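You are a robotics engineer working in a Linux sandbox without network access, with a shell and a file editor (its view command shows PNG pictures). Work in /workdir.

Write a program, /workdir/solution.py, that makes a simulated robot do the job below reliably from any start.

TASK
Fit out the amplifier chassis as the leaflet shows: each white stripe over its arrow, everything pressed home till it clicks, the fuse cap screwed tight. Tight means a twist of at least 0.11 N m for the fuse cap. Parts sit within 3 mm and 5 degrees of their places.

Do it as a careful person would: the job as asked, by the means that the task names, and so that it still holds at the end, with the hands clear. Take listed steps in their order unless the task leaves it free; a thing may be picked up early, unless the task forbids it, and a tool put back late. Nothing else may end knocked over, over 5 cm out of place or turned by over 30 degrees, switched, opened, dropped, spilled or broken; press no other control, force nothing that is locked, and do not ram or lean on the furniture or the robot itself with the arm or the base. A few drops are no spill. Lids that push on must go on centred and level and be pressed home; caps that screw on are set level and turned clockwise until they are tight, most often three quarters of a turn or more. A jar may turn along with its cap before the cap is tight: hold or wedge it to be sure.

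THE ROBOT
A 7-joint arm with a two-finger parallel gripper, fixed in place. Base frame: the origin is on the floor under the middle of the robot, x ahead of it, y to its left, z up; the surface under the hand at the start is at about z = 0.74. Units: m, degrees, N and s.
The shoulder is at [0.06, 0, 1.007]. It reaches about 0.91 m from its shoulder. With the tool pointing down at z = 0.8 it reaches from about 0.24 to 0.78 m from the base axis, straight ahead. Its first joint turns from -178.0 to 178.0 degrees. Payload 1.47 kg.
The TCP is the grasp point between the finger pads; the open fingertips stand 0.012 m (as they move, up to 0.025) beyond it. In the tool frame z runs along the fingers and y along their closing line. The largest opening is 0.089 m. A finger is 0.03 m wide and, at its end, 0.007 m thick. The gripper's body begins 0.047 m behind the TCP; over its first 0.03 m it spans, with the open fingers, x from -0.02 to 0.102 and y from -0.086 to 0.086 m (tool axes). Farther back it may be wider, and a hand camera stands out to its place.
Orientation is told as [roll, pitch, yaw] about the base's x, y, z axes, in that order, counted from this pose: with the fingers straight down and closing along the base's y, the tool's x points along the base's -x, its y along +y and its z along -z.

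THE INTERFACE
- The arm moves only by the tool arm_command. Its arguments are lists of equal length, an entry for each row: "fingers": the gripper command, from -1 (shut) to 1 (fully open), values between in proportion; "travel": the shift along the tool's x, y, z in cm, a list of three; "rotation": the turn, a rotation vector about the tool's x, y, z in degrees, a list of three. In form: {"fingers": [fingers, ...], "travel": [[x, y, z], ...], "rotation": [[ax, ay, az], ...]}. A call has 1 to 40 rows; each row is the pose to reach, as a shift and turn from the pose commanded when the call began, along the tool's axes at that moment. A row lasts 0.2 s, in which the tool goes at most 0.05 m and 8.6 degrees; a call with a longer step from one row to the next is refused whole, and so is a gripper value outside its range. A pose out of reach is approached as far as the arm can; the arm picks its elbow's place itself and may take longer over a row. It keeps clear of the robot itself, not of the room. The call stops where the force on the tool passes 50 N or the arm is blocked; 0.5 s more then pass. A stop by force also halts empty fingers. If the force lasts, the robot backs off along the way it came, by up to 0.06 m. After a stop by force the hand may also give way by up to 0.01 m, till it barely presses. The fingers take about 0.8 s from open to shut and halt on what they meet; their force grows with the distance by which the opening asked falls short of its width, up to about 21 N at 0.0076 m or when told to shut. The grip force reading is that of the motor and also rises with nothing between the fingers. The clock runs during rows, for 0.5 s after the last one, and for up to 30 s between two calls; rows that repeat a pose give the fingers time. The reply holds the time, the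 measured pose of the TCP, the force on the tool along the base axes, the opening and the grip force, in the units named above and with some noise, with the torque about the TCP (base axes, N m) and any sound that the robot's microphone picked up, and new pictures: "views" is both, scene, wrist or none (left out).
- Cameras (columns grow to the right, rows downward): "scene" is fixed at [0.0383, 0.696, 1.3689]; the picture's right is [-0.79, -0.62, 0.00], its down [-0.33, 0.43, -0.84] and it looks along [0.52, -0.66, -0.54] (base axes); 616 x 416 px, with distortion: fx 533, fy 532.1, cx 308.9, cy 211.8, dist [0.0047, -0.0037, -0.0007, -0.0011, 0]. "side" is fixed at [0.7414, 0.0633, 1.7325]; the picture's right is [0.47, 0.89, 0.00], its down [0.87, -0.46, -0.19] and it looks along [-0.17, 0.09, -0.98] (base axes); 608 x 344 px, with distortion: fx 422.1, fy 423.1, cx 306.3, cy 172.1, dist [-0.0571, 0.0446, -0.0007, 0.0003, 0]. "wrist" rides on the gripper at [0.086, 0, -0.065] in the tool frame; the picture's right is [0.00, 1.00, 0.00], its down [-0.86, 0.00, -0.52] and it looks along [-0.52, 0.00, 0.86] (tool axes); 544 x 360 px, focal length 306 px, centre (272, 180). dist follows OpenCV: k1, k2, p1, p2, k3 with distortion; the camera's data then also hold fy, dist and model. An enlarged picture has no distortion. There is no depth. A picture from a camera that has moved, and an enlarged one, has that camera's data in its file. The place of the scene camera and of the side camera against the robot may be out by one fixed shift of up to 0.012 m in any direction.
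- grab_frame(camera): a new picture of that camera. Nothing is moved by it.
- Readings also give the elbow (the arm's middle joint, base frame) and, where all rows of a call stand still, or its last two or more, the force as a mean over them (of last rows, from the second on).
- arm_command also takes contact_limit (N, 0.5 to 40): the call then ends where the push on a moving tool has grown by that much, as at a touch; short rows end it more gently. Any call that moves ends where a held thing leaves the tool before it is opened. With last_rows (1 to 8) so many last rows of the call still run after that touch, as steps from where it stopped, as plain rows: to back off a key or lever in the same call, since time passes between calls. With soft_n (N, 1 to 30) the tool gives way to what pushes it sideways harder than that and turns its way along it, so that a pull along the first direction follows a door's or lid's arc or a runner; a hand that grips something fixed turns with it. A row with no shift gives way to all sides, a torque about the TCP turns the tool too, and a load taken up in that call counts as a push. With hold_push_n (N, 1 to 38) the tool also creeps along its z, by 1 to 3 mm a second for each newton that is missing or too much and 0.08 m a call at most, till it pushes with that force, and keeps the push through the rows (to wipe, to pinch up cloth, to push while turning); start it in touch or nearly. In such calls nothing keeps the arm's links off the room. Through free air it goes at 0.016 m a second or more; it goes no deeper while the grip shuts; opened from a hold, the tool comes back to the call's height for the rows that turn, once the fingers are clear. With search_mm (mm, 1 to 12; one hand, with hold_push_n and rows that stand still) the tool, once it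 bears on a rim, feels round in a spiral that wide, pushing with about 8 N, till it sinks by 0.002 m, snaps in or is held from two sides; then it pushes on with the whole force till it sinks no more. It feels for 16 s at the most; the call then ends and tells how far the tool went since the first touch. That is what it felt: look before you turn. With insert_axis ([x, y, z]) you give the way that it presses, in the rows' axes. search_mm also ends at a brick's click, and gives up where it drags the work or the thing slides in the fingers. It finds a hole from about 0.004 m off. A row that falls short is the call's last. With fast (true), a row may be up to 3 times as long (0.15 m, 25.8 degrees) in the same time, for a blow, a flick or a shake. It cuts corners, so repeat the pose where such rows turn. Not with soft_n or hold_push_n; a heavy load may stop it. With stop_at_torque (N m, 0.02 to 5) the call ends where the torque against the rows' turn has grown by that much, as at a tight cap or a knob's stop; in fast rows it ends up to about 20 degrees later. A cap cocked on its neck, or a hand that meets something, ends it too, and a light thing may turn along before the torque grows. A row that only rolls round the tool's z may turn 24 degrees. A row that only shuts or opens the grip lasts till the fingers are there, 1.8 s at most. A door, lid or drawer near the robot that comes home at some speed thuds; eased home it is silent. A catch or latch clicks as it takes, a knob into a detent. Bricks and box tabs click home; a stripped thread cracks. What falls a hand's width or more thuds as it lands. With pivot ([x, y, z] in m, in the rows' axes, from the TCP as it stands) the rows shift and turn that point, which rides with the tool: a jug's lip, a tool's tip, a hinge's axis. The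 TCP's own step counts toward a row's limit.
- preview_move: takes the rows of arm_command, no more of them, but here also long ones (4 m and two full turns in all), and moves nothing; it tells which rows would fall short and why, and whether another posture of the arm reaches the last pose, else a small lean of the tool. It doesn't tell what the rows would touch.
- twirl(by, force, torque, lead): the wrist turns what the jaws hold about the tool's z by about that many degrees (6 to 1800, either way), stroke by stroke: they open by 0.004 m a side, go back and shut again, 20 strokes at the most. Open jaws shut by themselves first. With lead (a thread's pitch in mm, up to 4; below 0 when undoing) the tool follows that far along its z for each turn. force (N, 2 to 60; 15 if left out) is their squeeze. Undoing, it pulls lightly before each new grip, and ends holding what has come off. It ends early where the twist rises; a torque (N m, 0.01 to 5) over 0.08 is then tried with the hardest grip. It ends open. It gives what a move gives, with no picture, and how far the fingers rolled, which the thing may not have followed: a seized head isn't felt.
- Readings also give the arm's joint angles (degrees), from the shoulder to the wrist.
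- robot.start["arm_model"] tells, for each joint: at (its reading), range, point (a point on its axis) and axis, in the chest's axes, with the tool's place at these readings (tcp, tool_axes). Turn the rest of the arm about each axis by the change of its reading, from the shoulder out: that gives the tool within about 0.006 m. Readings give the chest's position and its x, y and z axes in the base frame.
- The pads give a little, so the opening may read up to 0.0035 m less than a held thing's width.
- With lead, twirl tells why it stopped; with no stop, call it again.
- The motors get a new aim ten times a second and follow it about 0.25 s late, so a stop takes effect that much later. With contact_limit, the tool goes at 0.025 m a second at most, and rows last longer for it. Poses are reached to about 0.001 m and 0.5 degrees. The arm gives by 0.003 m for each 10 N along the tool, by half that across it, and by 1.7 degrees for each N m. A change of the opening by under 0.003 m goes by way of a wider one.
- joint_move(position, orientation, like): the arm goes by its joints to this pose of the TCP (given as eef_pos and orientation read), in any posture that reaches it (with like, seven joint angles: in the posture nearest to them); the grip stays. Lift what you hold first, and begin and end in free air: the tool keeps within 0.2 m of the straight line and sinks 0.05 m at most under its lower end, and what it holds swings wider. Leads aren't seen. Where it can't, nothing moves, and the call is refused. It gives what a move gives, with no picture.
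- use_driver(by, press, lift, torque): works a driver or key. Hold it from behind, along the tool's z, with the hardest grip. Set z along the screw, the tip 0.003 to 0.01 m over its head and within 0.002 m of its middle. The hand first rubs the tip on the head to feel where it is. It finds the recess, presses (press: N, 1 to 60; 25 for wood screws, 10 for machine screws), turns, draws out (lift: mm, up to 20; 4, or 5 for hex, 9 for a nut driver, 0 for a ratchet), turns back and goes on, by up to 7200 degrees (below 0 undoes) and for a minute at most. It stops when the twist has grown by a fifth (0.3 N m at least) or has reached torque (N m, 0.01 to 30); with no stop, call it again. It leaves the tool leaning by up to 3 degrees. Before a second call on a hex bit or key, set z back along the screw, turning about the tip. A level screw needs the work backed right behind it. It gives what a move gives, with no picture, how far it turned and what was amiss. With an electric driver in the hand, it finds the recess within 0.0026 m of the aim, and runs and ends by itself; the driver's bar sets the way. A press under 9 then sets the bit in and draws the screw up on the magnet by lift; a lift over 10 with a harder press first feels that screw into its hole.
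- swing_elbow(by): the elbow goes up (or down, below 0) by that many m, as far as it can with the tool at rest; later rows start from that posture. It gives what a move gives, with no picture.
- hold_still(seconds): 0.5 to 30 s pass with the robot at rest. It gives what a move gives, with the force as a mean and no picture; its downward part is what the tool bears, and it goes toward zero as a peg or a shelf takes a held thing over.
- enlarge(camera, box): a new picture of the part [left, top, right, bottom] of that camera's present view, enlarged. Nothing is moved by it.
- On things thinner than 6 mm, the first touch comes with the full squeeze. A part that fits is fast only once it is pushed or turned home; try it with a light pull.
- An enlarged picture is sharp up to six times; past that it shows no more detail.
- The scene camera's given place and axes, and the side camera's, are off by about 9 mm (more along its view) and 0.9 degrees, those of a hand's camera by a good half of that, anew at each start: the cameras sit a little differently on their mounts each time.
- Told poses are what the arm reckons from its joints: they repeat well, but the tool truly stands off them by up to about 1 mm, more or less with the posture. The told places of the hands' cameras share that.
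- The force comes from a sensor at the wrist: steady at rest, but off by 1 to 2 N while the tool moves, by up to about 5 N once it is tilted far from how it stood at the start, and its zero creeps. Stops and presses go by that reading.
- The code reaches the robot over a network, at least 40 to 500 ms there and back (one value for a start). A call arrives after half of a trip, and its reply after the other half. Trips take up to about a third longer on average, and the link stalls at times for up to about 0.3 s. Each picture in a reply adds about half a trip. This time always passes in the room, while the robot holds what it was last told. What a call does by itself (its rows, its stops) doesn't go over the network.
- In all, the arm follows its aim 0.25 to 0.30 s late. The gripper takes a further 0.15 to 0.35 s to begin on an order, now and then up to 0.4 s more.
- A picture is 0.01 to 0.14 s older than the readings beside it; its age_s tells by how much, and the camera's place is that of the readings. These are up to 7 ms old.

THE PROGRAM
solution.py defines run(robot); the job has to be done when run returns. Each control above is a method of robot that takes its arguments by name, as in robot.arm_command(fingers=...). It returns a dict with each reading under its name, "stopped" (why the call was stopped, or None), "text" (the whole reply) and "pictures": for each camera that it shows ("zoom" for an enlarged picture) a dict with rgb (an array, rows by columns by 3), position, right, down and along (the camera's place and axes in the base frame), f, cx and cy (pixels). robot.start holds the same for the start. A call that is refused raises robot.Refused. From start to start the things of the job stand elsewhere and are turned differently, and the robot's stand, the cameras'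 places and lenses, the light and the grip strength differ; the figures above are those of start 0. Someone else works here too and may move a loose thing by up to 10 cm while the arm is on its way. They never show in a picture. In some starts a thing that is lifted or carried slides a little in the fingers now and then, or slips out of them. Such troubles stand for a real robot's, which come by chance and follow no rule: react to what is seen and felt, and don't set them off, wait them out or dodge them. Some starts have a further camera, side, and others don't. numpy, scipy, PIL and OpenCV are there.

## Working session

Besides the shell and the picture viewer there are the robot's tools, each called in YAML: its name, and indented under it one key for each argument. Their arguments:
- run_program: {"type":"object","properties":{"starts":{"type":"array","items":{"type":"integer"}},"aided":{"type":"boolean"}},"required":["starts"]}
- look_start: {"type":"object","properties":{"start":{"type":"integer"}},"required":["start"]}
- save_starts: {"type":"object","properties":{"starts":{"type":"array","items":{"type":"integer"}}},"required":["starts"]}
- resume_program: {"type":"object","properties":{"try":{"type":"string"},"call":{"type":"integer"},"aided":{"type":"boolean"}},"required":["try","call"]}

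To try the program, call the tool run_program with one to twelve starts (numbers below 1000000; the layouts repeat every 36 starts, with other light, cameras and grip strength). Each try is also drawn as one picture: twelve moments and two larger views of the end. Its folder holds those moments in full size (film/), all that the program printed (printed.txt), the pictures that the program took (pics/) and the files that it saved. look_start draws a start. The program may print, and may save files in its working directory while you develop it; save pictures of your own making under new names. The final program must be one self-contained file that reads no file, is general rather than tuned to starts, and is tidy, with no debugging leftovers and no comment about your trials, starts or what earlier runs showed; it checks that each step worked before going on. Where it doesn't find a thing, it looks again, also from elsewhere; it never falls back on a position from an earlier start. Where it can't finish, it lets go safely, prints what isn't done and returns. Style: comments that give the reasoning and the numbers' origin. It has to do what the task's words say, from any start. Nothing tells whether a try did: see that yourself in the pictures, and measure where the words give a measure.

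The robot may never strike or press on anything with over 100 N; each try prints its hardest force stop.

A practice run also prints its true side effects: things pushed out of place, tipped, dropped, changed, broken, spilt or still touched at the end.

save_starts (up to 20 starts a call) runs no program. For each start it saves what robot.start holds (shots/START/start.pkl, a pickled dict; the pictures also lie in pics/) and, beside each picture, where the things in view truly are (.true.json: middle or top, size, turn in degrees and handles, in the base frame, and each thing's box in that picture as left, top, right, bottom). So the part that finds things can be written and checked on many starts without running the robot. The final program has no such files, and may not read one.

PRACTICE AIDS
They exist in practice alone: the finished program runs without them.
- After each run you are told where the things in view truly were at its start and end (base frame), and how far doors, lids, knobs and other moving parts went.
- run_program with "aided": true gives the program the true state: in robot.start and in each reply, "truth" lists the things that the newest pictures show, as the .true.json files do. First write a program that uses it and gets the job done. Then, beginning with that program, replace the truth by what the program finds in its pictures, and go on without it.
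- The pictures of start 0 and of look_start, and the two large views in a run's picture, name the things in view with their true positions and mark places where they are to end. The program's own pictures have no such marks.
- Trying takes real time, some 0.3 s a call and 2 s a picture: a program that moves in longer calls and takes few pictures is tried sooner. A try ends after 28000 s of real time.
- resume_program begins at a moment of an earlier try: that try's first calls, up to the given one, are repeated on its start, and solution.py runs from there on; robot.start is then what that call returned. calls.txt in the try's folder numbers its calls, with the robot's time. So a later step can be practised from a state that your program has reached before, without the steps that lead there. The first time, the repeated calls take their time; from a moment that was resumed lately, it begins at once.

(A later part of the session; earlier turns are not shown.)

```bash
cd /workdir && cat src/e_arm.py src/f_plan.py
```

```text
# ---------------------------------------------------------------- the arm

class Setback(Exception):
    """A step did not work out; the job goes on from whatever is seen then."""


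SHOULDER = np.array([0.06, 0, 1.007])
HAND_DOWN = np.diag([-1.0, 1, -1, 1])
# A row may go 0.05 m and 8.6 degrees; these leave room for rounding.
ROW_SHIFT, ROW_TURN = 0.047, 8.2


class Kinematics:
    """The arm as robot.start describes it, for whole stacks of poses. Joint angles are in degrees."""

    def __init__(self, start):
        model = start["arm_model"]
        self.at = np.array(model["at"])
        self.points = np.add(model["point"], start["chest position"])
        self.axes = unit(model["axis"])
        self.tool = frame(np.add(model["tcp"], start["chest position"]), model["tool_axes"][2], model["tool_axes"][0])

    def forward(self, joints):
        """The tool's poses, and a point on each joint's axis with that axis."""
        T, points, axes = np.tile(np.eye(4), (len(joints), 1, 1)), [], []
        for angle, point, axis in zip((joints - self.at).T, self.points, self.axes):
            points.append(T[:, :3, :3] @ point + T[:, :3, 3])
            axes.append(T[:, :3, :3] @ axis)
            T = T @ pose(point, np.outer(angle, axis))
            T[:, :3, 3] -= T[:, :3, :3] @ point
        return T @ self.tool, np.stack(points, 1), np.stack(axes, 1)

    def solve(self, goals):
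        """Joint angles for these poses with the elbow up (third joint at 0); NaN where there are none."""
        joints = np.tile([0.0, 25, 0, 85, 0, 70, 0], (len(goals), 1))
        joints[:, 0] = bearing(goals[:, :3, 3] - 0.2 * goals[:, :3, 2] - SHOULDER)
        tools, _, axes = self.forward(joints)
        have, want = tools[:, :3, 0], goals[:, :3, 0]
        joints[:, 6] = np.degrees(np.arctan2((np.cross(have, want) * axes[:, 6]).sum(1), (have * want).sum(1)))
        unsolved = np.arange(len(goals))
        for _ in range(25):
            # Damped least squares, in which a radian counts as 0.25 m.
            tools, points, axes = self.forward(joints[unsolved])
            twist = np.cross(tools[:, :3, :3], goals[unsolved, :3, :3], axis=1).sum(2) / 2
            error = np.c_[goals[unsolved, :3, 3] - tools[:, :3, 3], 0.25 * twist]
            slopes = np.concatenate([np.cross(axes, tools[:, None, :3, 3] - points), 0.25 * axes], 2)
            slopes[:, 2] = 0
            step = slopes @ np.linalg.solve(slopes.transpose(0, 2, 1) @ slopes + 1e-4 * np.eye(6), error[..., None])
            step = np.degrees(step[..., 0])
            joints[unsolved] += step * 25 / np.maximum(abs(step).max(1, keepdims=True), 25)
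            # The elbow is straight at 23 degrees, and must not fold over.
            joints[:, 3] = np.maximum(joints[:, 3], 26)
            unsolved = unsolved[norm(error, axis=1) > 0.0003]
            if not len(unsolved):
                break
        joints[:, 6] = wrap(joints[:, 6])
        joints[unsolved] = np.nan
        return joints


def rows_between(a, b):
    """How many rows it takes to get from pose a to pose b."""
    change = inv(a) @ b
    return np.maximum(norm(change[..., :3, 3], axis=-1) / ROW_SHIFT, norm(turn_of(change), axis=-1) / ROW_TURN)


def line(a, b, count):
    """That many evenly spaced poses after a, up to b."""
    change, shares = inv(a) @ b, np.arange(1, count + 1)[:, None] / count
    return a @ pose(shares * change[:3, 3], shares * turn_of(change))


class Arm:
    """The robot's controls in terms of poses in the base frame."""

    def __init__(self, robot):
        self.robot, self.kinematics = robot, Kinematics(robot.start)
        self.opening, self.clicked = FULL_OPENING, False
        self.note(robot.start)

    def note(self, reply):
        turn = Rotation.from_euler("xyz", reply["orientation"], degrees=True).as_rotvec(degrees=True)
        self.pose = pose(reply["eef_pos"], turn) @ HAND_DOWN
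        self.width, self.joints = reply["width"], np.array(reply["joint angles"])
        self.force, self.stopped, self.text = np.array(reply["contact_force"]), reply["stopped"], reply["text"]
        self.clicked |= bool(re.search(r"heard:[^|\n]*(snap|click)", self.text))

    def rows(self, poses):
        """Rows count from the pose last commanded. Counting them from the measured one takes out standing errors."""
        change = inv(self.pose) @ poses
        return dict(fingers=[2 * self.opening / FULL_OPENING - 1] * len(poses),
                    travel=(100 * change[:, :3, 3]).tolist(), rotation=turn_of(change).tolist())

    def follow(self, legs):
        """Goes along finely spaced paths in as few rows as it can. Tells whether it arrived."""
        rows = []
        for leg in legs:
            way, at = np.r_[0, np.cumsum(rows_between(leg[:-1], leg[1:]))], 0
            while way[at] < way[-1]:
                at = max(at + 1, np.searchsorted(way, way[at] + 0.9) - 1)
                rows.append(leg[at])
            # The arm lags by more than a row: waiting at each corner keeps it from cutting that corner.
            rows += [leg[-1]] if way[-1] > 0.1 else []
        rows, hitches = np.array(rows + [legs[-1][-1]]), 0
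        while len(rows) and hitches < 3:
            # The rotation vectors of one call have to stay short of half a turn.
            turned = norm(turn_of(inv(self.pose) @ rows), axis=1) > 160
            count = min(np.r_[turned, True].argmax(), 40)
            self.note(self.robot.arm_command(**self.rows(rows[:count])))
            if self.stopped and "short" not in self.text:
                return False
            gaps = rows_between(self.pose, rows[:count])
            arrived = gaps[-1] < 0.2
            hitches += not arrived
            rows = rows[count:] if arrived else np.r_[line(self.pose, rows[gaps.argmin()], 3), rows[gaps.argmin():]]
            self.raise_elbow()
        return not len(rows)

    def raise_elbow(self):
        """The elbow drifts sideways in long moves, which uses up the last joint's range; this brings it back up."""
        if abs(self.kinematics.solve(self.pose[None])[0, 6] - self.joints[6]) > 15:
            self.note(self.robot.swing_elbow(by=0.3))

    def move(self, goal, pace=1.0, via=(), **options):
        """Straight moves at this share of the full speed, each with a row to come to rest. Tells whether it arrived."""
        poses, stops = [], [self.pose, *via, goal]
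        for start, end in zip(stops, stops[1:]):
            poses += [*line(start, end, min(int(rows_between(start, end) / pace) + 1, 40 // len(stops[1:]) - 1)), end]
        self.note(self.robot.arm_command(**self.rows(np.array(poses)), **options))
        return not self.stopped and rows_between(self.pose, goal) < 0.2

    def set_opening(self, opening):
        self.opening = float(np.clip(opening, 0, FULL_OPENING))
        self.note(self.robot.arm_command(**self.rows(self.pose[None])))

    def by_joints(self, goal):
        """Goes to a pose in free air, and into the posture that the kinematics here assume."""
        like = np.nan_to_num(self.kinematics.solve(goal[None])[0]).clip(-170, 170)
        angles = Rotation.from_matrix((goal @ HAND_DOWN)[:3, :3]).as_euler("xyz", degrees=True)
        try:
            self.note(self.robot.joint_move(position=goal[:3, 3].tolist(), orientation=angles.tolist(), like=like.tolist()))
        except self.robot.Refused:
            return False
        return not self.stopped

    def picture(self, point=None, half=0.0):
        """The hand camera's picture, or the part of it within half (m) of a point, enlarged."""
        if point is None:
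            return self.robot.grab_frame(camera="wrist")["pictures"]["wrist"]
        lens = self.robot.start["pictures"]["wrist"]
        size, local = np.array(lens["rgb"].shape[1::-1]), apply(inv(self.pose @ CAMERA), point)
        reach = size / 2 * np.clip(half * lens["f"] / local[2] / (size[1] / 2), 1 / 6, 1)
        middle = np.clip(size / 2 + lens["f"] * local[:2] / local[2], reach, size - reach)
        box = np.r_[middle - reach, middle + reach].round().astype(int)
        return self.robot.enlarge(camera="wrist", box=box.tolist())["pictures"]["zoom"]


# ---------------------------------------------------------------- planning

class Terrain:
    """The height of all that is in the hand's way, and the same with everything grown sideways by each margin."""

    STEP, HALF = 0.002, 0.7
    MARGINS = (0, 0.002, 0.004, 0.008, 0.012, 0.018)
    # What a pose costs if it clears none of the margins, the first only, and so on. One unit of cost is about as
    # bad as a strained joint; an extra regrasp costs 3.
    COSTS = np.array([np.inf, 7, 3.5, 1.5, 0.6, 0.2, 0])

    def __init__(self, centre, points):
        self.origin, self.size = centre[:2] - self.HALF, round(2 * self.HALF / self.STEP)
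        heights = np.full((self.size, self.size), TABLE, np.float32)
        np.maximum.at(heights, self.cells(points), points[:, 2])
        self.layers = np.dstack([cv2.dilate(heights, disc(margin / self.STEP)) for margin in self.MARGINS])

    def cells(self, points):
        index = ((points[..., :2] - self.origin) / self.STEP).astype(np.int32).clip(0, self.size - 1)
        return index[..., 0], index[..., 1]

    def crowding(self, points, headroom):
        """The cost of each set of points for how near it comes to things. It is as free all the way up from there."""
        return self.COSTS[(self.layers[self.cells(points)] < points[..., 2:] - headroom).all(-2).sum(-1)]

    def hidden(self, eyes, points):
        """For each eye, the share of the points that it cannot see."""
        sight = unit(eyes[:, None] - points)[:, :, None] * np.geomspace(0.012, 0.2, 16)[:, None] + points[:, None]
        return (self.layers[self.cells(sight)][..., 2] > sight[..., 2]).any(-1).mean(-1)


def disc(radius):
    return (norm(lattice(radius, radius, 1), axis=-1) <= radius + 0.3).astype(np.uint8)


def strain(joints):
    """A cost for postures near the arm's limits, a straight elbow or a straight wrist; infinite beyond them."""
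    shoulder, elbow, forearm, wrist, roll = joints[..., 1], joints[..., 3], *abs(np.moveaxis(joints[..., 4:], -1, 0))
    cost = (1.5 * ramp(roll, 110, 165) + ramp(elbow, 155, 174) + ramp(elbow, 50, 26) + 1.5 * ramp(forearm, 55, 110)
            + ramp(wrist, 15, 3))
    possible = (roll < 165) & (elbow < 174) & (forearm < 110) & (shoulder > -80) & (joints[..., 5] > -80)
    return np.where(possible, cost, np.inf)


@functools.cache
def grasps_of(kind):
    """Ways to hold a part, as tool poses in its frame, each with a cost for how poorly it holds, and its lean.

    The pads always lie along the part. The hand leans from coming down its axis (0) through square to it (90),
    with the camera on the side of the part's top (above 0) or of its foot.
    """
    tip = fingertip(kind.width)
    pad = box_skin(((-PAD_HALF, kind.width / 2, PAD_BACK), (PAD_HALF, kind.width / 2, tip)), 0.001)
    rest = hand_points(kind.width)
    rest = rest[rest[:, 2] < -0.035]
    enough = min(0.026, 0.85 * np.ptp(kind.grip))
    grasps, costs, leans = [], [], []
    for lean in [0] + [side * lean for lean in (7, 15, 25, 35, 45, 55, 65, 75, 90, 110, 130) for side in (1, -1)]:
        sin, cos = np.sin(np.radians(lean)), np.cos(np.radians(lean))
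        corner, middle = np.array([np.sign(sin * cos) * PAD_HALF, 0, tip]), np.array([0, 0, tip - PAD_HALF])
        full = PAD_HALF * (abs(sin) + abs(cos))
        # How far the pads' foremost corner reaches past the axis. Round a lying part the table limits that.
        for depth in [full] + [kind.radius - 0.0035, 0.35 * kind.radius] * (abs(lean) > 30):
            for height in np.arange(kind.grip[0] + 0.0001, kind.grip[1] + 0.013, 0.004 if kind.length < 0.04 else 0.007):
                anchor = corner + (middle - corner) * depth / full
                grasp = pose(height * UP) @ HAND_DOWN @ pose(turn=(0, lean, 0)) @ pose(-anchor)
                x, y, z = apply(grasp, pad).T
                touching = z[(abs(x) < 0.0007) & (z < kind.grip[1])]
                if len(touching) < 2 or touching.min() < kind.grip[0] or np.ptp(touching) < 0.45 * enough:
                    continue
                if (np.hypot(x, y) > kind.radius_at(z) - 0.0003).all() and kind.distance(np.eye(4), apply(grasp, rest)).min() > 0.004:
                    grasps.append(grasp)
                    leans.append(lean)
                    costs.append(2.5 * ramp(np.ptp(touching), enough, 0.4 * enough) + 1.5 * ramp(depth, 0.014, 0.004)
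                                 + 8 * (height - kind.grip[0]) + 0.3 * (lean != 0))
    return np.array(grasps), np.array(costs), np.array(leans)


SPINS = spin(np.arange(0, 360, 15))
# The hand stops this high over where it is to grasp or let go, to take a last look.
HOVER = 0.045
# How much wider than a part the fingers open: as a rule, where there is little room, and to let go.
ROOMY, NARROW, RELEASE = 0.014, 0.006, 0.008


class Planner:
    """Weighs poses and ways of the hand by the room round them and by the arm's posture."""

    def __init__(self, kinematics, terrain):
        self.kinematics, self.terrain = kinematics, terrain

    def crowding(self, tools, joints, body, headroom):
        """The hand (body: points in the tool frame) and the forearm against the terrain."""
        costs = []
        for part in np.array_split(np.arange(len(tools)), len(tools) // 200 + 1):
            elbow, wrist = self.kinematics.forward(joints[part])[1][:, 3:5].transpose(1, 0, 2)
            # The wrist and forearm are within 0.06 m of the line from the fifth joint to the elbow.
            ball = np.vstack([circle(0.06, 0, 12), circle(0.042, -0.042, 8), [-0.06 * UP]])
            forearm = [(wrist + share * (elbow - wrist))[:, None] + ball for share in (0, 0.15, 0.3, 0.5)]
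            costs.append(self.terrain.crowding(np.concatenate([apply(tools[part], body)] + forearm, 1), headroom))
        return np.concatenate(costs)

    def effort(self, tools, opening, hover=HOVER, headroom=0.0015):
        """The cost of coming straight down from hover onto each of these poses; infinite if it cannot be done."""
        shape, tools = tools.shape[:-2], tools.reshape(-1, 4, 4)
        costs, lean = np.full(len(tools), np.inf), 180 - tilt_of(tools)
        tips = np.vstack([corners(*box) for box in finger_boxes(opening)])
        rest = np.flatnonzero(lean < 78)
        rest = rest[np.isfinite(self.terrain.crowding(apply(tools[rest], tips), headroom))]
        if not len(rest):
            return costs.reshape(shape)
        joints = self.kinematics.solve(tools[rest])
        above = self.kinematics.solve(raised(tools[rest], hover))
        costs[rest] = np.maximum(strain(joints), strain(above)) + (lean[rest] / 55)**2
        fine = np.isfinite(costs[rest])
        costs[rest[fine]] += self.crowding(tools[rest[fine]], joints[fine], hand_points(opening), headroom)
        return costs.reshape(shape)

    def route(self, start, goal, body):
        """The legs of a way: straight up, across by even joint motion, straight down. None if there is no way."""
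        lifts = np.array([0, 0.025, 0.05, 0.09, 0.14])
        ups, downs = (self.kinematics.solve(raised(end, lifts)) for end in (start, goal))

        def across(up, down, bow, count):
            # A bow draws the arm up and in on the way, to get over or round tall things.
            shares = np.linspace(0, 1, count)[:, None]
            return ups[up] + shares * (downs[down] - ups[up]) + np.sin(np.pi * shares) * bow * np.array([0, -1, 0, 0.6, 0, 0, 0])

        best, choice = np.inf, None
        ways = itertools.product(range(len(lifts)), range(len(lifts)), (0, 8, 20, 40))
        for length, way in sorted((4 * (lifts[way[0]] + lifts[way[1]]) + way[2] / 50, way) for way in ways):
            joints = across(*way, 40)
            if length < best and np.isfinite(joints).all() and joints[:, 3].max() < 176:
                tools = self.kinematics.forward(joints)[0]
                cost = length + 2 * self.crowding(tools, joints, body, 0.005).max()
                if cost < best:
                    cost += min(2 * self.crowding(tools, joints, body, 0.02).max(), 3)
                    best, choice = min((best, choice), (cost, way), key=lambda entry: entry[0])
        if choice is None:
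            return None
        top, end = raised(start, lifts[choice[0]]), raised(goal, lifts[choice[1]])
        middle = self.kinematics.forward(across(*choice, 400))[0]
        return [np.r_[[start], line(start, top, 30)], np.r_[[top], middle[1:-1], [end]], np.r_[[end], line(end, goal, 30)]]

    def vantage(self, start, points, wish):
        """The best pose from which to see these points. wish gives a cost for each direction to the camera."""
        grid = np.meshgrid(np.arange(0, 360, 15), (12, 25, 38, 50), np.arange(0, 360, 30), (0.21, 0.29))
        around, slant, roll, distance = (values.ravel() for values in grid)
        middle = points.mean(0)
        cameras = pose(middle) @ spin(around) @ pose(turn=np.outer(slant, (0, 1, 0))) @ spin(roll) @ raised(HAND_DOWN, distance)
        tools = cameras @ inv(CAMERA)
        costs = (self.effort(tools, FULL_OPENING, 0, 0.02) + wish(-cameras[:, :3, 2]) + rows_between(start, tools) / 25
                 + 5 * self.terrain.hidden(cameras[:, :3, 3], points) + 6 * distance)
        if not np.isfinite(costs).any():
            raise Setback("there is no place to look from")
        return tools[costs.argmin()]

    def picks(self, part):
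        """All ways to pick a part up: tool poses in its frame, their costs, openings and leans, the cheapest first."""
        grasps, costs, leans = grasps_of(part.kind)
        # Round a lying part, the table leaves the fingers little freedom.
        holds = (SPINS if abs(tilt_of(part.pose) - 90) > 20 else spin(np.arange(-20, 21, 10)))[:, None] @ grasps
        roomy = self.effort(part.pose @ holds, part.kind.width + ROOMY)
        narrow = np.full(roomy.shape, np.inf)
        narrow[roomy > 3] = self.effort(part.pose @ holds[roomy > 3], part.kind.width + NARROW) + 1.5
        costs, openings = np.minimum(roomy, narrow) + costs, part.kind.width + np.where(roomy <= narrow, ROOMY, NARROW)
        order = np.unravel_index(np.argsort(costs, None)[:np.isfinite(costs).sum()], costs.shape)
        return holds[order], costs[order], openings[order], leans[order[1]]

    def onward(self, kind, seat, places):
        """For a part that stands in each place, turned by each of the spins: the cost of taking it home from there."""
        grasps, costs, leans = grasps_of(kind)
        few = [np.where(leans == lean, costs, np.inf).argmin() for lean in set(leans[abs(leans) < 50])]
        holds = SPINS[:, None] @ grasps[few]
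        finish = self.effort(seat.pose @ holds, kind.width + RELEASE, seat.hover) + costs[few]
        starts = [self.effort(place.pose @ holds, kind.width + ROOMY) for place in places]
        return [np.array([(np.roll(start, -turn, 0) + finish).min() for turn in range(len(SPINS))]) for start in starts]

    def best_move(self, kind, picks, offers):
        """The cheapest pairing of a pick with a place, as (cost, pick's number, place, the part's pose there).

        offers: places, each with a further cost for each of the spins; infinite where that spin will not do.
        """
        holds, costs, _, leans = picks
        # Where the spin is free, the best few picks of each lean are choice enough.
        few = np.array([i for lean in set(leans) for i in np.flatnonzero(leans == lean)[:3]], int)
        best = (np.inf, None, None, None)
        for place, further in sorted(offers, key=lambda offer: offer[1].min()):
            turns = np.flatnonzero(np.isfinite(further))
            tried = few if len(turns) > 1 else np.arange(len(holds))
            tried = tried[costs[tried] + further.min() < best[0]]
            if len(tried) and len(turns):
                tools = place.poses[turns, None] @ holds[tried]
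                total = self.effort(tools, kind.width + RELEASE, place.hover) + costs[tried] + further[turns, None]
                turn, pick = np.unravel_index(total.argmin(), total.shape)
                if total[turn, pick] < best[0]:
                    best = (total[turn, pick], tried[pick], place, place.poses[turns[turn]])
        return best
```

```bash
cd /workdir && cat src/g_bench.py && cat exp/dbg.py
```

```text
# ---------------------------------------------------------------- what is known of the bench

class Part:
    """A loose part. Its frame has x up while it lies, and x on the stripe once it stands and is aligned."""

    def __init__(self, kind, where):
        self.kind, self.pose = kind, where
        self.aligned, self.pressed, self.fitted = not kind.keyed, False, False

    @property
    def middle(self):
        return self.kind.middle(self.pose)

    @property
    def upright(self):
        return tilt_of(self.pose) < 12


class Place:
    """Somewhere to put a part: what it is, the part's pose there for each spin, and how far it sinks in."""

    def __init__(self, name, where, entry, attitude=np.eye(4)):
        self.name, self.pose, self.poses, self.entry = name, where, where @ SPINS @ attitude, entry
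        self.hover = max(HOVER, entry + 0.025)


# The leaflet's steps: the part, where it goes, the height of its foot when home, and how far it sinks to get there.
STEPS = [(FUSE, "holder", HOLDER, 0.059, 0.0185),
         (CAP, "thread", HOLDER, 0.073, 0.0045),
         (CAPACITOR, "socket", SOCKETS[0], 0.060, 0.012),
         (SHORT, "socket", SOCKETS[1], 0.060, 0.012),
         (SHORT, "socket", SOCKETS[2], 0.060, 0.012),
         (SHIELD, "socket", SOCKETS[1], 0.058, 0.074),
         (TALL, "socket", SOCKETS[3], 0.060, 0.012),
         (TALL, "socket", SOCKETS[4], 0.060, 0.012),
         (RECTIFIER, "socket", SOCKETS[5], 0.060, 0.012)]


@functools.cache
def surface_of(kind):
    return kind.skin(0.0013)


def lid_of(box):
    """Points on the top of a box, close enough to leave no cell of a terrain out."""
    low, high = np.array(box)
    return lattice(*(high - low)[:2] / 2, 0.0013).reshape(-1, 3) + np.r_[(low + high)[:2] / 2, high[2]]


class Bench:
    """The chassis, the stands and the parts, and as points all else that stands about."""

    def __init__(self):
        self.chassis, self.stands, self.parts = None, [], []
        self.clutter = self.clearings = np.zeros((0, 3))
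        self.finds, self.letdowns = [], []

    def seat(self, step):
        _, name, (x, y, _), height, entry = step
        return Place(name, self.chassis @ pose((x, y, height), -90 * UP), entry)

    def boxes(self):
        return [(self.chassis, box) for box in CHASSIS_BOXES] + [(where, STAND_BOX) for _, where in self.stands]

    def rim(self, part):
        """The height of the rim of the hole that a part is sunk in, or 0."""
        return max([where[2, 3] + box[1][2] for where, box in self.boxes() if box_distance(where, box, part.pose[:3, 3]) == 0
                    and part.upright], default=0.0)

    def settle(self, part):
        """Pictures tell heights to 2 mm only, so a part that seems to rest on the table or in a stand is put just there."""
        kind, tilt = part.kind, tilt_of(part.pose)
        if tilt < 1.5:
            part.pose, tilt = pose(part.middle) @ spin(bearing(part.pose[:3, 0])) @ pose(-kind.length / 2 * UP), 0
        sunk = (0.003 if kind is FUSE else STAND_TOP - PIN_LENGTH) * (self.rim(part) > 0)
        error = TABLE + sunk + kind.foot_height(tilt) - part.pose[2, 3]
        part.pose = raised(part.pose, error * (abs(error) < 0.003))

    def terrain(self, without=()):
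        points = [apply(where, lid_of(box)) for where, box in self.boxes()]
        points += [apply(part.pose, surface_of(part.kind)) for part in self.parts if part not in without]
        points += [self.clutter + shift for shift in lattice(0.002, 0.002, 0.002).reshape(-1, 3)]
        return Terrain(self.chassis[:3, 3], np.vstack(points))

    def vacant(self, places, user=None):
        """Those of the places at which no part stands, other than the user."""
        feet = [part.pose[:2, 3] for part in self.parts if part is not user]
        return [place for place in places if all(norm(place[:2, 3] - foot) > 0.02 for foot in feet)]

    def holes(self, user):
        """The free holes of the stands, in which a valve rests on its base."""
        holes = [where @ pose(hole - PIN_LENGTH * UP) for kind, where in self.stands for hole in kind.holes]
        return [Place("hole", hole, PIN_LENGTH) for hole in self.vacant(holes, user)]

    def spots(self, kind, terrain, lying):
        """Bare places on the mat, within easy reach, at which a part may be set down, standing or lying."""
        attitude = frame((-kind.length / 2, 0, kind.radius), (1, 0, 0), UP) if lying else np.eye(4)
        places = []
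        for spot in sorted(self.clearings[::7], key=lambda spot: abs(norm(spot - SHOULDER) - 0.58)):
            if len(places) < 8 and all(norm(spot - place.pose[:3, 3]) > 0.05 for place in places):
                if terrain.crowding(spot + circle(0.04, 0.012), 0) == 0:
                    places.append(Place("mat", pose(spot), 0.0, attitude))
        return places

    def explain(self, part):
        """Stereo makes things up to 7 mm fatter than they are; points that near a part are the part itself."""
        self.clutter = self.clutter[part.kind.distance(part.pose, self.clutter) > 0.012]

    def take_stock(self, views):
        """Finds the stands, the parts that are not fitted yet, and the clutter, in pictures taken from above."""
        region = lattice(0.48, 0.48, 0.004) + self.chassis[:3, 3] * (1, 1, 0)
        self.stands, self.clutter = find_stands(views, region), relief(views)
        for where, box in self.boxes():
            self.clutter = self.clutter[box_distance(where, box, self.clutter) > 0.009]
        self.parts = [part for part in self.parts if part.fitted]
        for part in self.parts:
            self.explain(part)
        bulk = KDTree(self.clutter)
        found = []
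        for kind in self.missing():
            rests = [(0, TABLE + 0.001)] + [(90, TABLE)] * kind.keyed
            if kind is FUSE:
                guesses = [where @ FUSE_IN_STAND for stand, where in self.stands if stand is FUSE_STAND]
                # Being half hidden in the stand, it scores about half of what the other parts do.
                fits = [examine(views_of(views, guess[:3, 3], 6), kind, guess, (2, 2, 1, 2, 2, 0.01)) for guess in guesses]
                found += [(2 * score, kind, where) for score, where in fits]
            else:
                fits = search(views, kind, region, rests, lambda point: bulk.query(point, [10])[0][0] < 0.028)
                found += [(score, kind, where) for score, where in fits]
        self.adopt(found, 0.45)
        for kind in self.missing():
            # It may lean on something, lie on the chassis or a stand, or be too low to show in the relief.
            rests = [(tilt, TABLE + 0.001) for tilt in (0, 30, 50, 70, 90, 110, 180)]
            rests += [(90, TABLE + STAND_TOP), (90, TABLE + 0.055), (90, TABLE + 0.068), (0, TABLE + 0.064)]
            found += [(score, kind, where) for score, where in search(views, kind, region, rests, lambda point: True)]
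        self.adopt(found, 0.25)
        self.clutter = np.vstack([self.clutter, leaflet(self.clutter)])
        mat = colour_map(views, region + TABLE * UP, "mat")
        self.clearings = region[cv2.erode(mat, disc(0.05 / 0.004), borderValue=0) > 0.4] + TABLE * UP

    def missing(self):
        kinds = [step[0] for step in STEPS]
        return [kind for kind in dict.fromkeys(kinds) if sum(part.kind is kind for part in self.parts) < kinds.count(kind)]

    def adopt(self, found, least):
        """Takes the best finds as parts: no two in one place, and warier of places where a close look found nothing."""
        def trust(entry):
            score, kind, where = entry
            return score * 0.7**sum(other is kind and norm(spot - kind.middle(where)) < 0.02 for other, spot in self.letdowns)

        for _, kind, where in sorted(filter(lambda entry: trust(entry) > least, found), key=trust, reverse=True):
            core = apply(where, np.outer((0.2, 0.5, 0.8), kind.length * UP))
            if kind in self.missing() and all(part.kind.distance(part.pose, core).min() > 0.5 * kind.radius for part in self.parts):
                self.parts.append(Part(kind, where))
                self.explain(self.parts[-1])


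# ======== debug wrapper (development only)
import pickle,time,traceback
np.set_printoptions(precision=1,suppress=True,linewidth=200)
_N={FUSE:'fuse',CAP:'fuse cap',CAPACITOR:'capacitor can',SHORT:'short valve',TALL:'tall valve',RECTIFIER:'rectifier valve',SHIELD:'valve shield'}
class _D: tool=None; maxfail=2; truth=[]; clock=0; n=0; pics=0; f=None; log=open('log.txt','w'); short=[]; last=None
_T0=time.time()
def L(*a):
    _D.log.write('%4d %4.0f p%d '%(_D.n,_D.clock,_D.pics)+('[%.0f %.0f] '%(time.time()-_T0,time.process_time()) if str(a[0]).startswith(('==','stock')) else '')+' '.join(str(x) for x in a)+'\n'); _D.log.flush()
class _Robot:
    def __init__(s,r): s.r=r; s.start=r.start; s.Refused=r.Refused
    def __getattr__(s,name):
        def call(**k):
            res=getattr(s.r,name)(**k); _D.n+=1
            if res.get('pictures'):
                _D.pics+=1; _D.truth=res.get('truth') or []; _D.last=res
            _D.clock=res.get('clock',_D.clock)
            extra=[t for t in re.split(r' \| |\n',res['text']) if ':' not in t or t.startswith(('heard','stopped','strokes','fingers rolled')) or 'short' in t]
            extra=[t[:110] for t in extra if 'changed by as much' not in t]
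            if name not in('grab_frame','enlarge') and (extra and extra!=['heard: snap'] or name!='arm_command'): L('  ',name,extra,res.get('joint angles'))
            return res
        return call
def err(kind,where,keyed=False):
    G=[t for t in _D.truth if t['name']==_N.get(kind) and 'centre' in t]
    if not G: return ''
    g=min(G,key=lambda t:norm(kind.middle(where)-t['centre']))
    s='err%s tilt %.1f/%s'%((kind.middle(where)-g['centre'])*1e3,tilt_of(where),g.get('tilt'))
    if g.get('tilt',0)>45: s+=' dir %.1f'%((bearing(where[:3,2])-g['yaw'])%180-90)
    elif keyed: s+=' stripe %.1f'%wrap(bearing(where[:3,0])-g['yaw']+90)
    return s
def _wrap(cls,name,after=None,before=None):
    old=getattr(cls,name)
    def new(self,*a,**k):
        if before: before(self,*a,**k)
        try: r=old(self,*a,**k)
        except Setback as e:
            if not hasattr(e,'seen'): e.seen=1; L('!!',name,e); _D.short.append('%d:%s'%(_D.n,e))
            if len(_D.short)>_D.maxfail: raise SystemError('abort')
            raise
        if after: after(self,r,*a,**k)
        return r
    setattr(cls,name,new)
_ex=examine; _scores=[]; _fp=fit_part
def fit_part(views,kind,guess,*a):
    r=_fp(views,kind,guess,*a); _D.fit=(r[1],guess,r[0]); return r
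def examine(views,kind,guess,doubt):
    r=_ex(views,kind,guess,doubt); _scores.append(r[0]); return r
def sc():
    s='sc '+' '.join('%.2f'%x for x in _scores[:2])+(' ..%.2f'%max(_scores[2:]) if len(_scores)>2 else ''); _scores.clear(); return s
def dump(f,name):
    b=f.bench
    pickle.dump(dict(chassis=b.chassis,stands=[(k is FUSE_STAND,w) for k,w in b.stands],parts=[(_N[p.kind],p.pose,p.aligned,p.pressed,p.fitted) for p in b.parts],clutter=b.clutter.astype(np.float32),clearings=b.clearings,mount=f.mount,balance=f.balance,held=b.parts.index(f.held) if f.held else None,grip=f.grip,pose=f.arm.pose),open(name,'wb'))
def _stock(b,r,views):
    _scores.clear(); L('stock',[(p.kind.name[:6],int(tilt_of(p.pose))) for p in b.parts if not p.fitted],'missing',[k.name for k in b.missing()],len(b.stands))
_wrap(Bench,'take_stock',_stock)
def _do(f,step): dump(f,'state%d.pkl'%_D.n); L('== step',step[0].name)
_wrap(Fitter,'do',before=_do)
_wrap(Fitter,'locate',lambda f,r,p:L('locate',p.kind.name,sc(),err(p.kind,p.pose,p.kind.keyed),'aligned' if p.aligned else '',(p.middle*1e3).round()),lambda f,p:_scores.clear())
_wrap(Fitter,'approach',lambda f,r,p,h,o:L('approach share %.2f'%_D.fit[0],((_D.fit[2]-_D.fit[1])[:3,3]*1e3),err(p.kind,p.pose),'open %.0f'%((o-p.kind.width)*1e3),'miss',(f.arm.pose[:3,3]-(p.pose@h)[:3,3])*1e3,f.arm.joints),lambda f,*a:_scores.clear())
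_wrap(Fitter,'pick',lambda f,r,*a:L('picked w %.1f'%(f.arm.width*1e3)))
def _g0(f): _D.g=f.grip; _scores.clear()
_wrap(Fitter,'regard_grip',lambda f,r:L('grip share %.2f foot'%_D.fit[0],(inv(_D.fit[1])@_D.fit[2])[:3,3]*1e3,turn_of(inv(_D.fit[1])@_D.fit[2]),err(f.held.kind,f.held.pose,f.held.kind.keyed and f.held.aligned)),_g0)
_wrap(Fitter,'sight',lambda f,r,*a:L('sight',r*1e3,'%.2f'%_D.fit[0] if a[0].name=='hole' else ''))
def _f0(f,tool,place): _D.n0=_D.n; _D.tool=tool
_wrap(Arm,'move',lambda a,r,goal,*x,**k:k.get('contact_limit') and _D.tool is not None and L('    probe aim',(goal[:2,3]-_D.tool[:2,3])*1e3,'at',(a.pose[:3,3]-_D.tool[:3,3])*1e3,'F',a.force,'stop' if a.stopped else '','click' if a.clicked else ''))
_wrap(Fitter,'put',lambda *a:setattr(_D,'tool',None))
_wrap(Fitter,'feel_in',lambda f,r,tool,place:L('feel',place.name,r,'probes',(_D.n-_D.n0)/2),_f0)
_wrap(Planner,'best_move',lambda s,r,kind,picks,offers:L('plan',*(['%.1f pick %.1f lean %d'%(r[0],picks[1][r[1]],picks[3][r[1]]),r[2].name,(r[3][:3,3]*1e3).round()] if r[2] else ['NONE',len(picks[0])])))
_wrap(Fitter,'is_home',lambda f,r,p,seat:p.pressed and L('home',r,(inv(seat.pose)@p.pose)[:3,3]*1e3,'turn %.1f'%bearing((inv(seat.pose)@p.pose)[:3,0])))
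for _n in ('go','put','carry','tighten','first_survey'): _wrap(Fitter,_n)
_rs=read_stripe
def read_stripe(view,kind,where):
    r=_rs(view,kind,where)
    if not hasattr(view,'said'): view.said=1; L('   stripe %.1f c%.2f facing %.0f'%(*r,bearing(apply(inv(where),view.eye))))
    return r
_run=run
def run(robot):
    global print
    print=lambda *a:None
    t0=time.process_time()
    try: _run(_Robot(robot))
    except SystemError: L('aborted')
    except Exception: L(traceback.format_exc()); _D.short.append(traceback.format_exc()[-300:])
    import builtins; builtins.print('calls',_D.n,'pics',_D.pics,'cpu %.0f'%(time.process_time()-t0),_D.short[:8])
```

```bash
cd /workdir && cat src/h_job.py
```

```text
# ---------------------------------------------------------------- the job

class Lost(Setback):
    """Something is not where it was thought to be, so the bench has to be surveyed anew."""


def aimed(point, distance, lean, roll):
    """The tool pose that has the camera look at a point, with the hand leaning outwards and rolled by so much."""
    turned = spin(bearing(point - SHOULDER)) @ pose(turn=(0, -lean, 0)) @ spin(180 + roll) @ HAND_DOWN
    return pose(point - apply(turned @ CAMERA, distance * UP)) @ turned


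def squared(grip):
    """A held part's pose in the tool frame once the pads have centred it, with y along the closing line."""
    foot, axis = grip[:3, 3] * (1, 0, 1), grip[:3, 2] * (1, 0, 1)
    return frame(foot, axis, np.cross((0, 1, 0), axis))


class Fitter:
    """Does the job: it looks at a part, moves it one stage nearer home, and looks again until it is there."""

    def __init__(self, robot):
        self.robot, self.arm, self.bench = robot, Arm(robot), Bench()
        self.mount, self.balance = np.eye(4), (0, 1)
        # The part in the hand, and its pose in the tool frame.
        self.held, self.grip = None, None

    def planner(self, *without):
        return Planner(self.arm.kinematics, self.bench.terrain(without + (self.held,)))

    def go(self, goal):
        body = hand_points(max(self.arm.opening, self.arm.width))
        if self.held:
            body = np.vstack([body, apply(self.grip, self.held.kind.skin(0.008))])
        legs = self.planner().route(self.arm.pose, goal, body)
        if legs is None:
            raise Setback("there is no clear way")
        arrived = self.arm.follow(legs)
        self.check_grip()
        if not arrived:
            raise Setback(f"the arm did not arrive ({self.arm.stopped})")

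    # ------------------------------------------------------------ looking

    def view(self, point=None, half=0.0, subject=None):
        """A picture, in which the fingers and all parts in front of the subject count as unknown."""
        view = View(self.arm.picture(point, half), self.mount, self.balance, self.arm.width + 0.002 * bool(self.held))
        if subject:
            view.floor = self.bench.rim(subject)
            for part in self.bench.parts:
                if norm(part.middle - view.eye) < norm(subject.middle - view.eye) - 0.015:
                    view.hide(apply(part.pose, part.kind.skin(0.01)))
        return view

    def unfold(self):
        """Gets out of the starting posture, in which the wrist may be near the end of its range."""
        arm = self.arm
        arm.move(raised(arm.pose, max(1.08 - arm.pose[2, 3], 0)))
        arm.move(arm.pose @ spin(-arm.joints[6]))
        arm.by_joints(arm.pose)

    def sweep(self, facing):
        """Pictures straight down from 0.43 m, on three arcs round the robot, each a third of a picture on."""
        pictures, self.arm.opening = [], FULL_OPENING
        for arc, reach in enumerate((0.40, 0.58, 0.76)):
            for aside in np.linspace(-0.27, 0.27, 7)[::(-1)**arc]:
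                spot = SHOULDER * (1, 1, 0) + reach * heading(facing + np.degrees(aside / reach)) + TABLE * UP
                self.go(aimed(spot, 0.43, 31, 0))
                pictures.append(self.arm.picture())
        return pictures

    def first_survey(self):
        """Finds the chassis, calibrates the hand camera on its sockets, and takes stock of all round it."""
        bench = self.bench
        score, guess = best_of(spot_chassis(View(picture)) for picture in self.robot.start["pictures"].values())
        bench.chassis = guess if score > 0.6 else pose((0.55, 0, TABLE))
        self.unfold()
        for aside in (0, 45, -45, 0):
            facing = bearing(bench.chassis[:3, 3] - SHOULDER) + aside * (score < 0.6)
            views = [View(picture, opening=FULL_OPENING) for picture in self.sweep(facing)]
            score, guess = best_of(map(spot_chassis, views))
            bench.chassis = guess if score > 0.6 else bench.chassis
            if score > 0.6 and abs(wrap(bearing(guess[:3, 3] - SHOULDER) - facing)) < 10:
                break
        else:
            raise Setback("the chassis was not found")
        # Only views with the hand rolled tell an error of the camera's seat from an error of the chassis pose.
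        middle, rolled = apply(bench.chassis, SOCKET_TOP * UP), []
        for lean, roll in ((15, -90), (25, 0), (15, 90)):
            self.go(aimed(middle, 0.36, lean, roll))
            rolled.append(self.view(middle, 0.13))
        bench.chassis, self.mount, agreed = calibrate(views + rolled, bench.chassis)
        if agreed < 12:
            raise Setback("the sockets were not seen clearly")
        self.balance = colour_balance(views + rolled, bench.chassis)
        for view in views:
            view.balance, view.tones = self.balance, None
        bench.take_stock(views)

    def survey(self):
        pictures = self.sweep(bearing(self.bench.chassis[:3, 3] - SHOULDER))
        self.bench.take_stock([View(picture, self.mount, self.balance, FULL_OPENING) for picture in pictures])

    def close_up(self, part, earlier, side=None):
        """An enlarged picture of a part from a new direction, and if possible from the side with this bearing."""
        def wish(sights):
            cost = 2 * ramp(norm(sights[:, :2], axis=1), 0.4 if side is None else 0.6, 0.2)
            cost += sum(3 * ramp(sights @ unit(view.eye - part.middle), 0.75, 1) for view in earlier)
            return cost if side is None else cost + 6 * ramp(abs(wrap(bearing(sights) - side)), 15, 100)

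        self.arm.opening = FULL_OPENING
        spine = apply(part.pose, np.outer((0.3, 0.6, 0.9), part.kind.length * UP))
        self.go(self.planner(part).vantage(self.arm.pose, spine, wish))
        return self.view(part.middle, 0.55 * part.kind.length + 0.02, part)

    def locate(self, part):
        """Makes a part's pose exact from two close-ups, and finds the stripe of one that stands."""
        kind = part.kind
        sides = bearing(part.pose[:3, 0]) + np.array([0, 120, 240]) if kind.keyed and part.upright else [None] * 2
        views = []
        for side in sides[:2]:
            views.append(self.close_up(part, views, side))
        if part.upright:
            guesses = [pose(part.middle) @ spin(bearing(part.pose[:3, 0])) @ pose(-kind.length / 2 * UP)]
        else:
            guesses = [part.pose, part.pose @ pose(kind.length * UP, (180, 0, 0))]
        fits = [examine(views, kind, guess, pose_doubt(tilt_of(guess))) for guess in guesses]
        if best_of(fits)[0] < 0.5 and not part.pressed:
            region = lattice(0.06, 0.06, 0.002) + part.middle * (1, 1, 0)
            tilt = tilt_of(part.pose)
            rests = [(tilt * (not part.upright), part.pose[2, 3] - kind.foot_height(tilt)), (90, TABLE)]
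            fits += [] if kind is FUSE else search(views, kind, region, rests, lambda point: True)
        score, where = best_of(fits)
        if score < 0.25 and not part.pressed:
            self.bench.letdowns.append((kind, part.middle))
            raise Lost(f"the {kind.name} is not where it was thought to be")
        part.pose = where
        self.bench.settle(part)
        self.bench.explain(part)
        if kind.keyed:
            part.aligned = part.upright and self.find_stripe(part, views)

    def find_stripe(self, part, views):
        """Turns the part's frame so that x is on the stripe, looking from further sides as needed."""
        kind, around = part.kind, np.arange(0, 360, 10)
        while True:
            facing = np.array([bearing(apply(inv(part.pose), view.eye)) for view in views])
            angles, contrasts = np.array([read_stripe(view, kind, part.pose) for view in views]).T
            # True stripes were measured at a contrast of 0.7 and more, highlights at up to 0.33.
            weights = ramp(contrasts, 0.35, 0.7) * np.cos(np.radians(angles - facing))**4
            angle = angles[weights.argmax()]
            if weights.max() > 0.2 or len(views) == 5:
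                part.pose = part.pose @ spin(angle)
                return weights.max() > 0.03
            unseen = around[abs(wrap(around[:, None] - facing)).min(1).argmax()]
            views.append(self.close_up(part, views, bearing(part.pose[:3, 0]) + (angle if weights.max() > 0 else unseen)))

    def sight(self, place, view):
        """How far a place is from where it was thought to be, as seen from here. The arm's own errors cancel in this."""
        if place.name == "hole":
            kind, where = min(self.bench.stands, key=lambda stand: norm(stand[1][:3, 3] - place.pose[:3, 3]))
            seen, share = fit_part([view], kind, where, (2, 2, 0.3, 0.1, 0.1, 0.5), (4, 3, 2, 1.5, 1))
            return (apply(seen @ inv(where), place.pose[:3, 3]) - place.pose[:3, 3]) * (1, 1, 0) * (share > 0.2)
        shifts, weights = [np.zeros(3)], [1e-9]
        for socket in self.bench.vacant(self.bench.chassis @ pose(SOCKETS), self.held) if place.name != "mat" else []:
            pixel = sight_socket(view, socket, 0.004)
            if pixel is not None:
                ray = view.rays(pixel)
                shifts.append(view.eye + ray * (socket[2, 3] - view.eye[2]) / ray[2] - socket[:3, 3])
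                weights.append(1 / (norm(socket[:2, 3] - place.pose[:2, 3]) + 0.03)**2)
        return np.average(shifts, 0, weights)

    def regard_grip(self):
        """Measures how the part now sits between the pads, where it may have slid or swung."""
        held, kind = self.held, self.held.kind
        held.pose = self.arm.pose @ self.grip
        view, square = self.view(held.middle, 0.55 * kind.length + 0.015), squared(self.grip)
        where, share = fit_part([view], kind, self.arm.pose @ square, (1, 0.3, 2, 0.3, 3, 0.01))
        if share > 9:
            self.grip = inv(self.arm.pose) @ where @ inv(square) @ self.grip
            held.pose = self.arm.pose @ self.grip

    # ------------------------------------------------------------ choosing

    def offers(self, part, seat, planner):
        """Where a part may go next, each place with what it would then still cost to bring it home, by spin."""
        kind, every = part.kind, np.ones(len(SPINS))
        offers = []
        if part.aligned and seat.name != "nowhere":
            offers.append((seat, np.r_[0, every[1:] * np.inf] if kind.keyed else 0 * every))
        if kind.keyed:
            holes = self.bench.holes(part)
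            for hole, onward in zip(holes, planner.onward(kind, seat, holes)):
                onward = np.minimum(onward, 10)
                offers.append((hole, 3 + (onward if part.aligned else onward.mean() * every)))
        if not kind.keyed and kind is not FUSE:
            offers += [(spot, 7 * every) for spot in self.bench.spots(kind, planner.terrain, lying=False)]
        if not part.upright:
            offers += [(spot, 11 * every) for spot in self.bench.spots(kind, planner.terrain, lying=True)]
        return offers

    def select(self, kind):
        """Of the parts of this kind that are not fitted yet, the one that is easiest to pick up."""
        parts = [part for part in self.bench.parts if part.kind is kind and not part.fitted]
        if not parts:
            raise Lost(f"no {kind.name} was found")
        return min(parts, key=lambda part: np.r_[self.planner(part).picks(part)[1], 99][0] - 3 * part.upright)

    # ------------------------------------------------------------ handling

    def check_grip(self):
        if self.held and self.arm.width < self.held.kind.width / 2:
            name, self.held = self.held.kind.name, None
            raise Lost(f"the {name} slipped out of the fingers")

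    def approach(self, part, hold, opening):
        """Brings the open fingers round a part, after a last look from just above it."""
        arm, kind = self.arm, part.kind
        arm.opening = opening
        self.go(raised(part.pose @ hold, HOVER))
        view = self.view(part.middle, 0.55 * kind.length + 0.015, part)
        # One picture can tell where it is on the table, but no more than that.
        level = np.where(abs(part.pose[2, :3]) < 0.75, 1.5, 0.1)
        where, share = fit_part([view], kind, part.pose, (*level, 0.1, 0.1, 0.01), (3, 2, 1.5, 1))
        if share < 0.3:
            raise Setback(f"the {kind.name} has moved")
        part.pose = where
        arm.move(raised(part.pose @ hold, HOVER))
        if not arm.move(part.pose @ hold, 0.1, contact_limit=5):
            arm.move(raised(arm.pose, HOVER), 0.3)
            raise Setback(f"the fingers met something on the way to the {kind.name}")
        if norm(arm.pose[:3, 3] - (part.pose @ hold)[:3, 3]) > 0.0007:
            arm.move(part.pose @ hold)

    def pick(self, part, hold, opening):
        arm, kind = self.arm, part.kind
        self.approach(part, hold, opening)
        arm.set_opening(0)
        # The pads give, so that the opening reads up to 3.5 mm less than the part's width.
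        if not -0.006 < arm.width - kind.width < 0.003:
            arm.set_opening(opening)
            arm.move(raised(arm.pose, HOVER), 0.3)
            raise Setback(f"the fingers did not close on the {kind.name}")
        grip = inv(arm.pose) @ part.pose
        square = squared(grip)
        self.held, self.grip, part.pressed = part, frame(square[:3, 3], square[:3, 2], grip[:3, 0]), False
        arm.move(raised(arm.pose, HOVER), 0.15)
        self.check_grip()

    def feel_in(self, tool, place):
        """Lowers the held part into a place, trying round about if it lands on the rim. Tells whether it went in."""
        arm = self.arm
        for offset in np.vstack([np.zeros(3), circle(0.0013, 0, 6), circle(0.0028, 0, 8)]):
            # The joints have play, so each try is aimed after a move down, like the one that follows.
            above = pose(offset + (place.entry + 0.004) * UP) @ tool
            arm.move(above, 0.25, via=[raised(above, 0.006)] * bool(offset.any()))
            arm.move(pose(offset - 0.004 * UP) @ tool, 0.03, contact_limit=4)
            self.check_grip()
            if arm.pose[2, 3] - tool[2, 3] < max(0.55 * place.entry, 0.003):
                return bool(arm.stopped)
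        return False

    def put(self, place, goal):
        """Sets the held part down at a pose and lets go; in a socket it is pressed till it clicks."""
        arm, part = self.arm, self.held
        self.go(raised(goal @ inv(self.grip), place.hover))
        self.regard_grip()
        view = self.view()
        view.hide(apply(part.pose, part.kind.skin(0.01)))
        tool = pose(self.sight(place, view)) @ goal @ inv(self.grip)
        arm.move(raised(tool, place.hover))
        arm.clicked = False
        went_in = self.feel_in(tool, place)
        if went_in and place.name == "socket" and not arm.clicked:
            # The sockets click at under 6 N; at about 10 N the part starts to slide in the fingers.
            arm.move(raised(arm.pose, -0.012), 0.02, contact_limit=10)
            went_in = arm.clicked
        if not went_in:
            arm.move(raised(tool, place.hover), 0.2)
            raise Setback(f"the {part.kind.name} did not go into the {place.name}")
        self.held, part.pose, part.pressed = None, goal, place.name not in ("hole", "mat")
        arm.set_opening(part.kind.width + RELEASE)
        arm.move(raised(arm.pose, HOVER), 0.25)

    def carry(self, part, seat):
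        """Moves a part one stage nearer home. If the place will not take it, the next best one has to."""
        planner = self.planner(part)
        picks, offers = planner.picks(part), self.offers(part, seat, planner)
        _, pick, place, goal = planner.best_move(part.kind, picks, offers)
        if place is None:
            raise Setback(f"there is no way to move the {part.kind.name}")
        self.pick(part, picks[0][pick], picks[2][pick])
        for _ in range(4):
            try:
                return self.put(place, goal)
            except Lost:
                raise
            except Setback as setback:
                print(setback)
            offers = [offer for offer in offers if offer[0] is not place]
            in_hand = (inv(self.grip)[None], np.zeros(1), None, np.zeros(1))
            _, _, place, goal = planner.best_move(part.kind, in_hand, offers)
            if place is None:
                break
        raise Setback(f"there is no place for the {part.kind.name}")

    def tighten(self, cap):
        """Screws the cap down from straight above. 0.15 N m leaves a margin over the 0.11 N m that is asked for."""
        holds, _, openings, leans = self.planner(cap).picks(cap)
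        if not len(holds):
            raise Setback("the fuse cap cannot be reached")
        best = abs(leans).argmin()
        self.approach(cap, holds[best], openings[best])
        for _ in range(4):
            self.arm.note(self.robot.twirl(by=720, torque=0.15, lead=1.1))
            tight = "rose to the torque" in self.arm.text
            if tight:
                break
        self.arm.opening = self.arm.width
        self.arm.move(raised(self.arm.pose, HOVER), 0.25)
        if not tight:
            raise Setback("the fuse cap did not get tight")

    def is_home(self, part, seat):
        error = inv(seat.pose) @ part.pose
        turned = abs(bearing(error[:3, 0])) if part.kind.keyed and part.aligned else 0
        return part.pressed and norm(error[:3, 3]) < 0.005 and turned < 3

    def do(self, step):
        kind, part, lost = step[0], None, False
        for _ in range(10):
            try:
                if lost:
                    self.survey()
                    part, lost = None, False
                seat, part = self.bench.seat(step), part or self.select(kind)
                self.locate(part)
                if self.is_home(part, seat):
                    if kind is CAP:
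                        self.tighten(part)
                    part.fitted = True
                    return
                self.carry(part, seat)
            except Setback as setback:
                if self.held:
                    raise
                print(setback)
                lost = isinstance(setback, Lost)
        raise Setback(f"the {kind.name} could not be fitted")


def run(robot):
    fitter, done = Fitter(robot), 0
    try:
        fitter.first_survey()
        for step in STEPS:
            fitter.do(step)
            done += 1
    except Setback as setback:
        print(f"{setback}. Not fitted:", ", ".join(step[0].name for step in STEPS[done:]))
```

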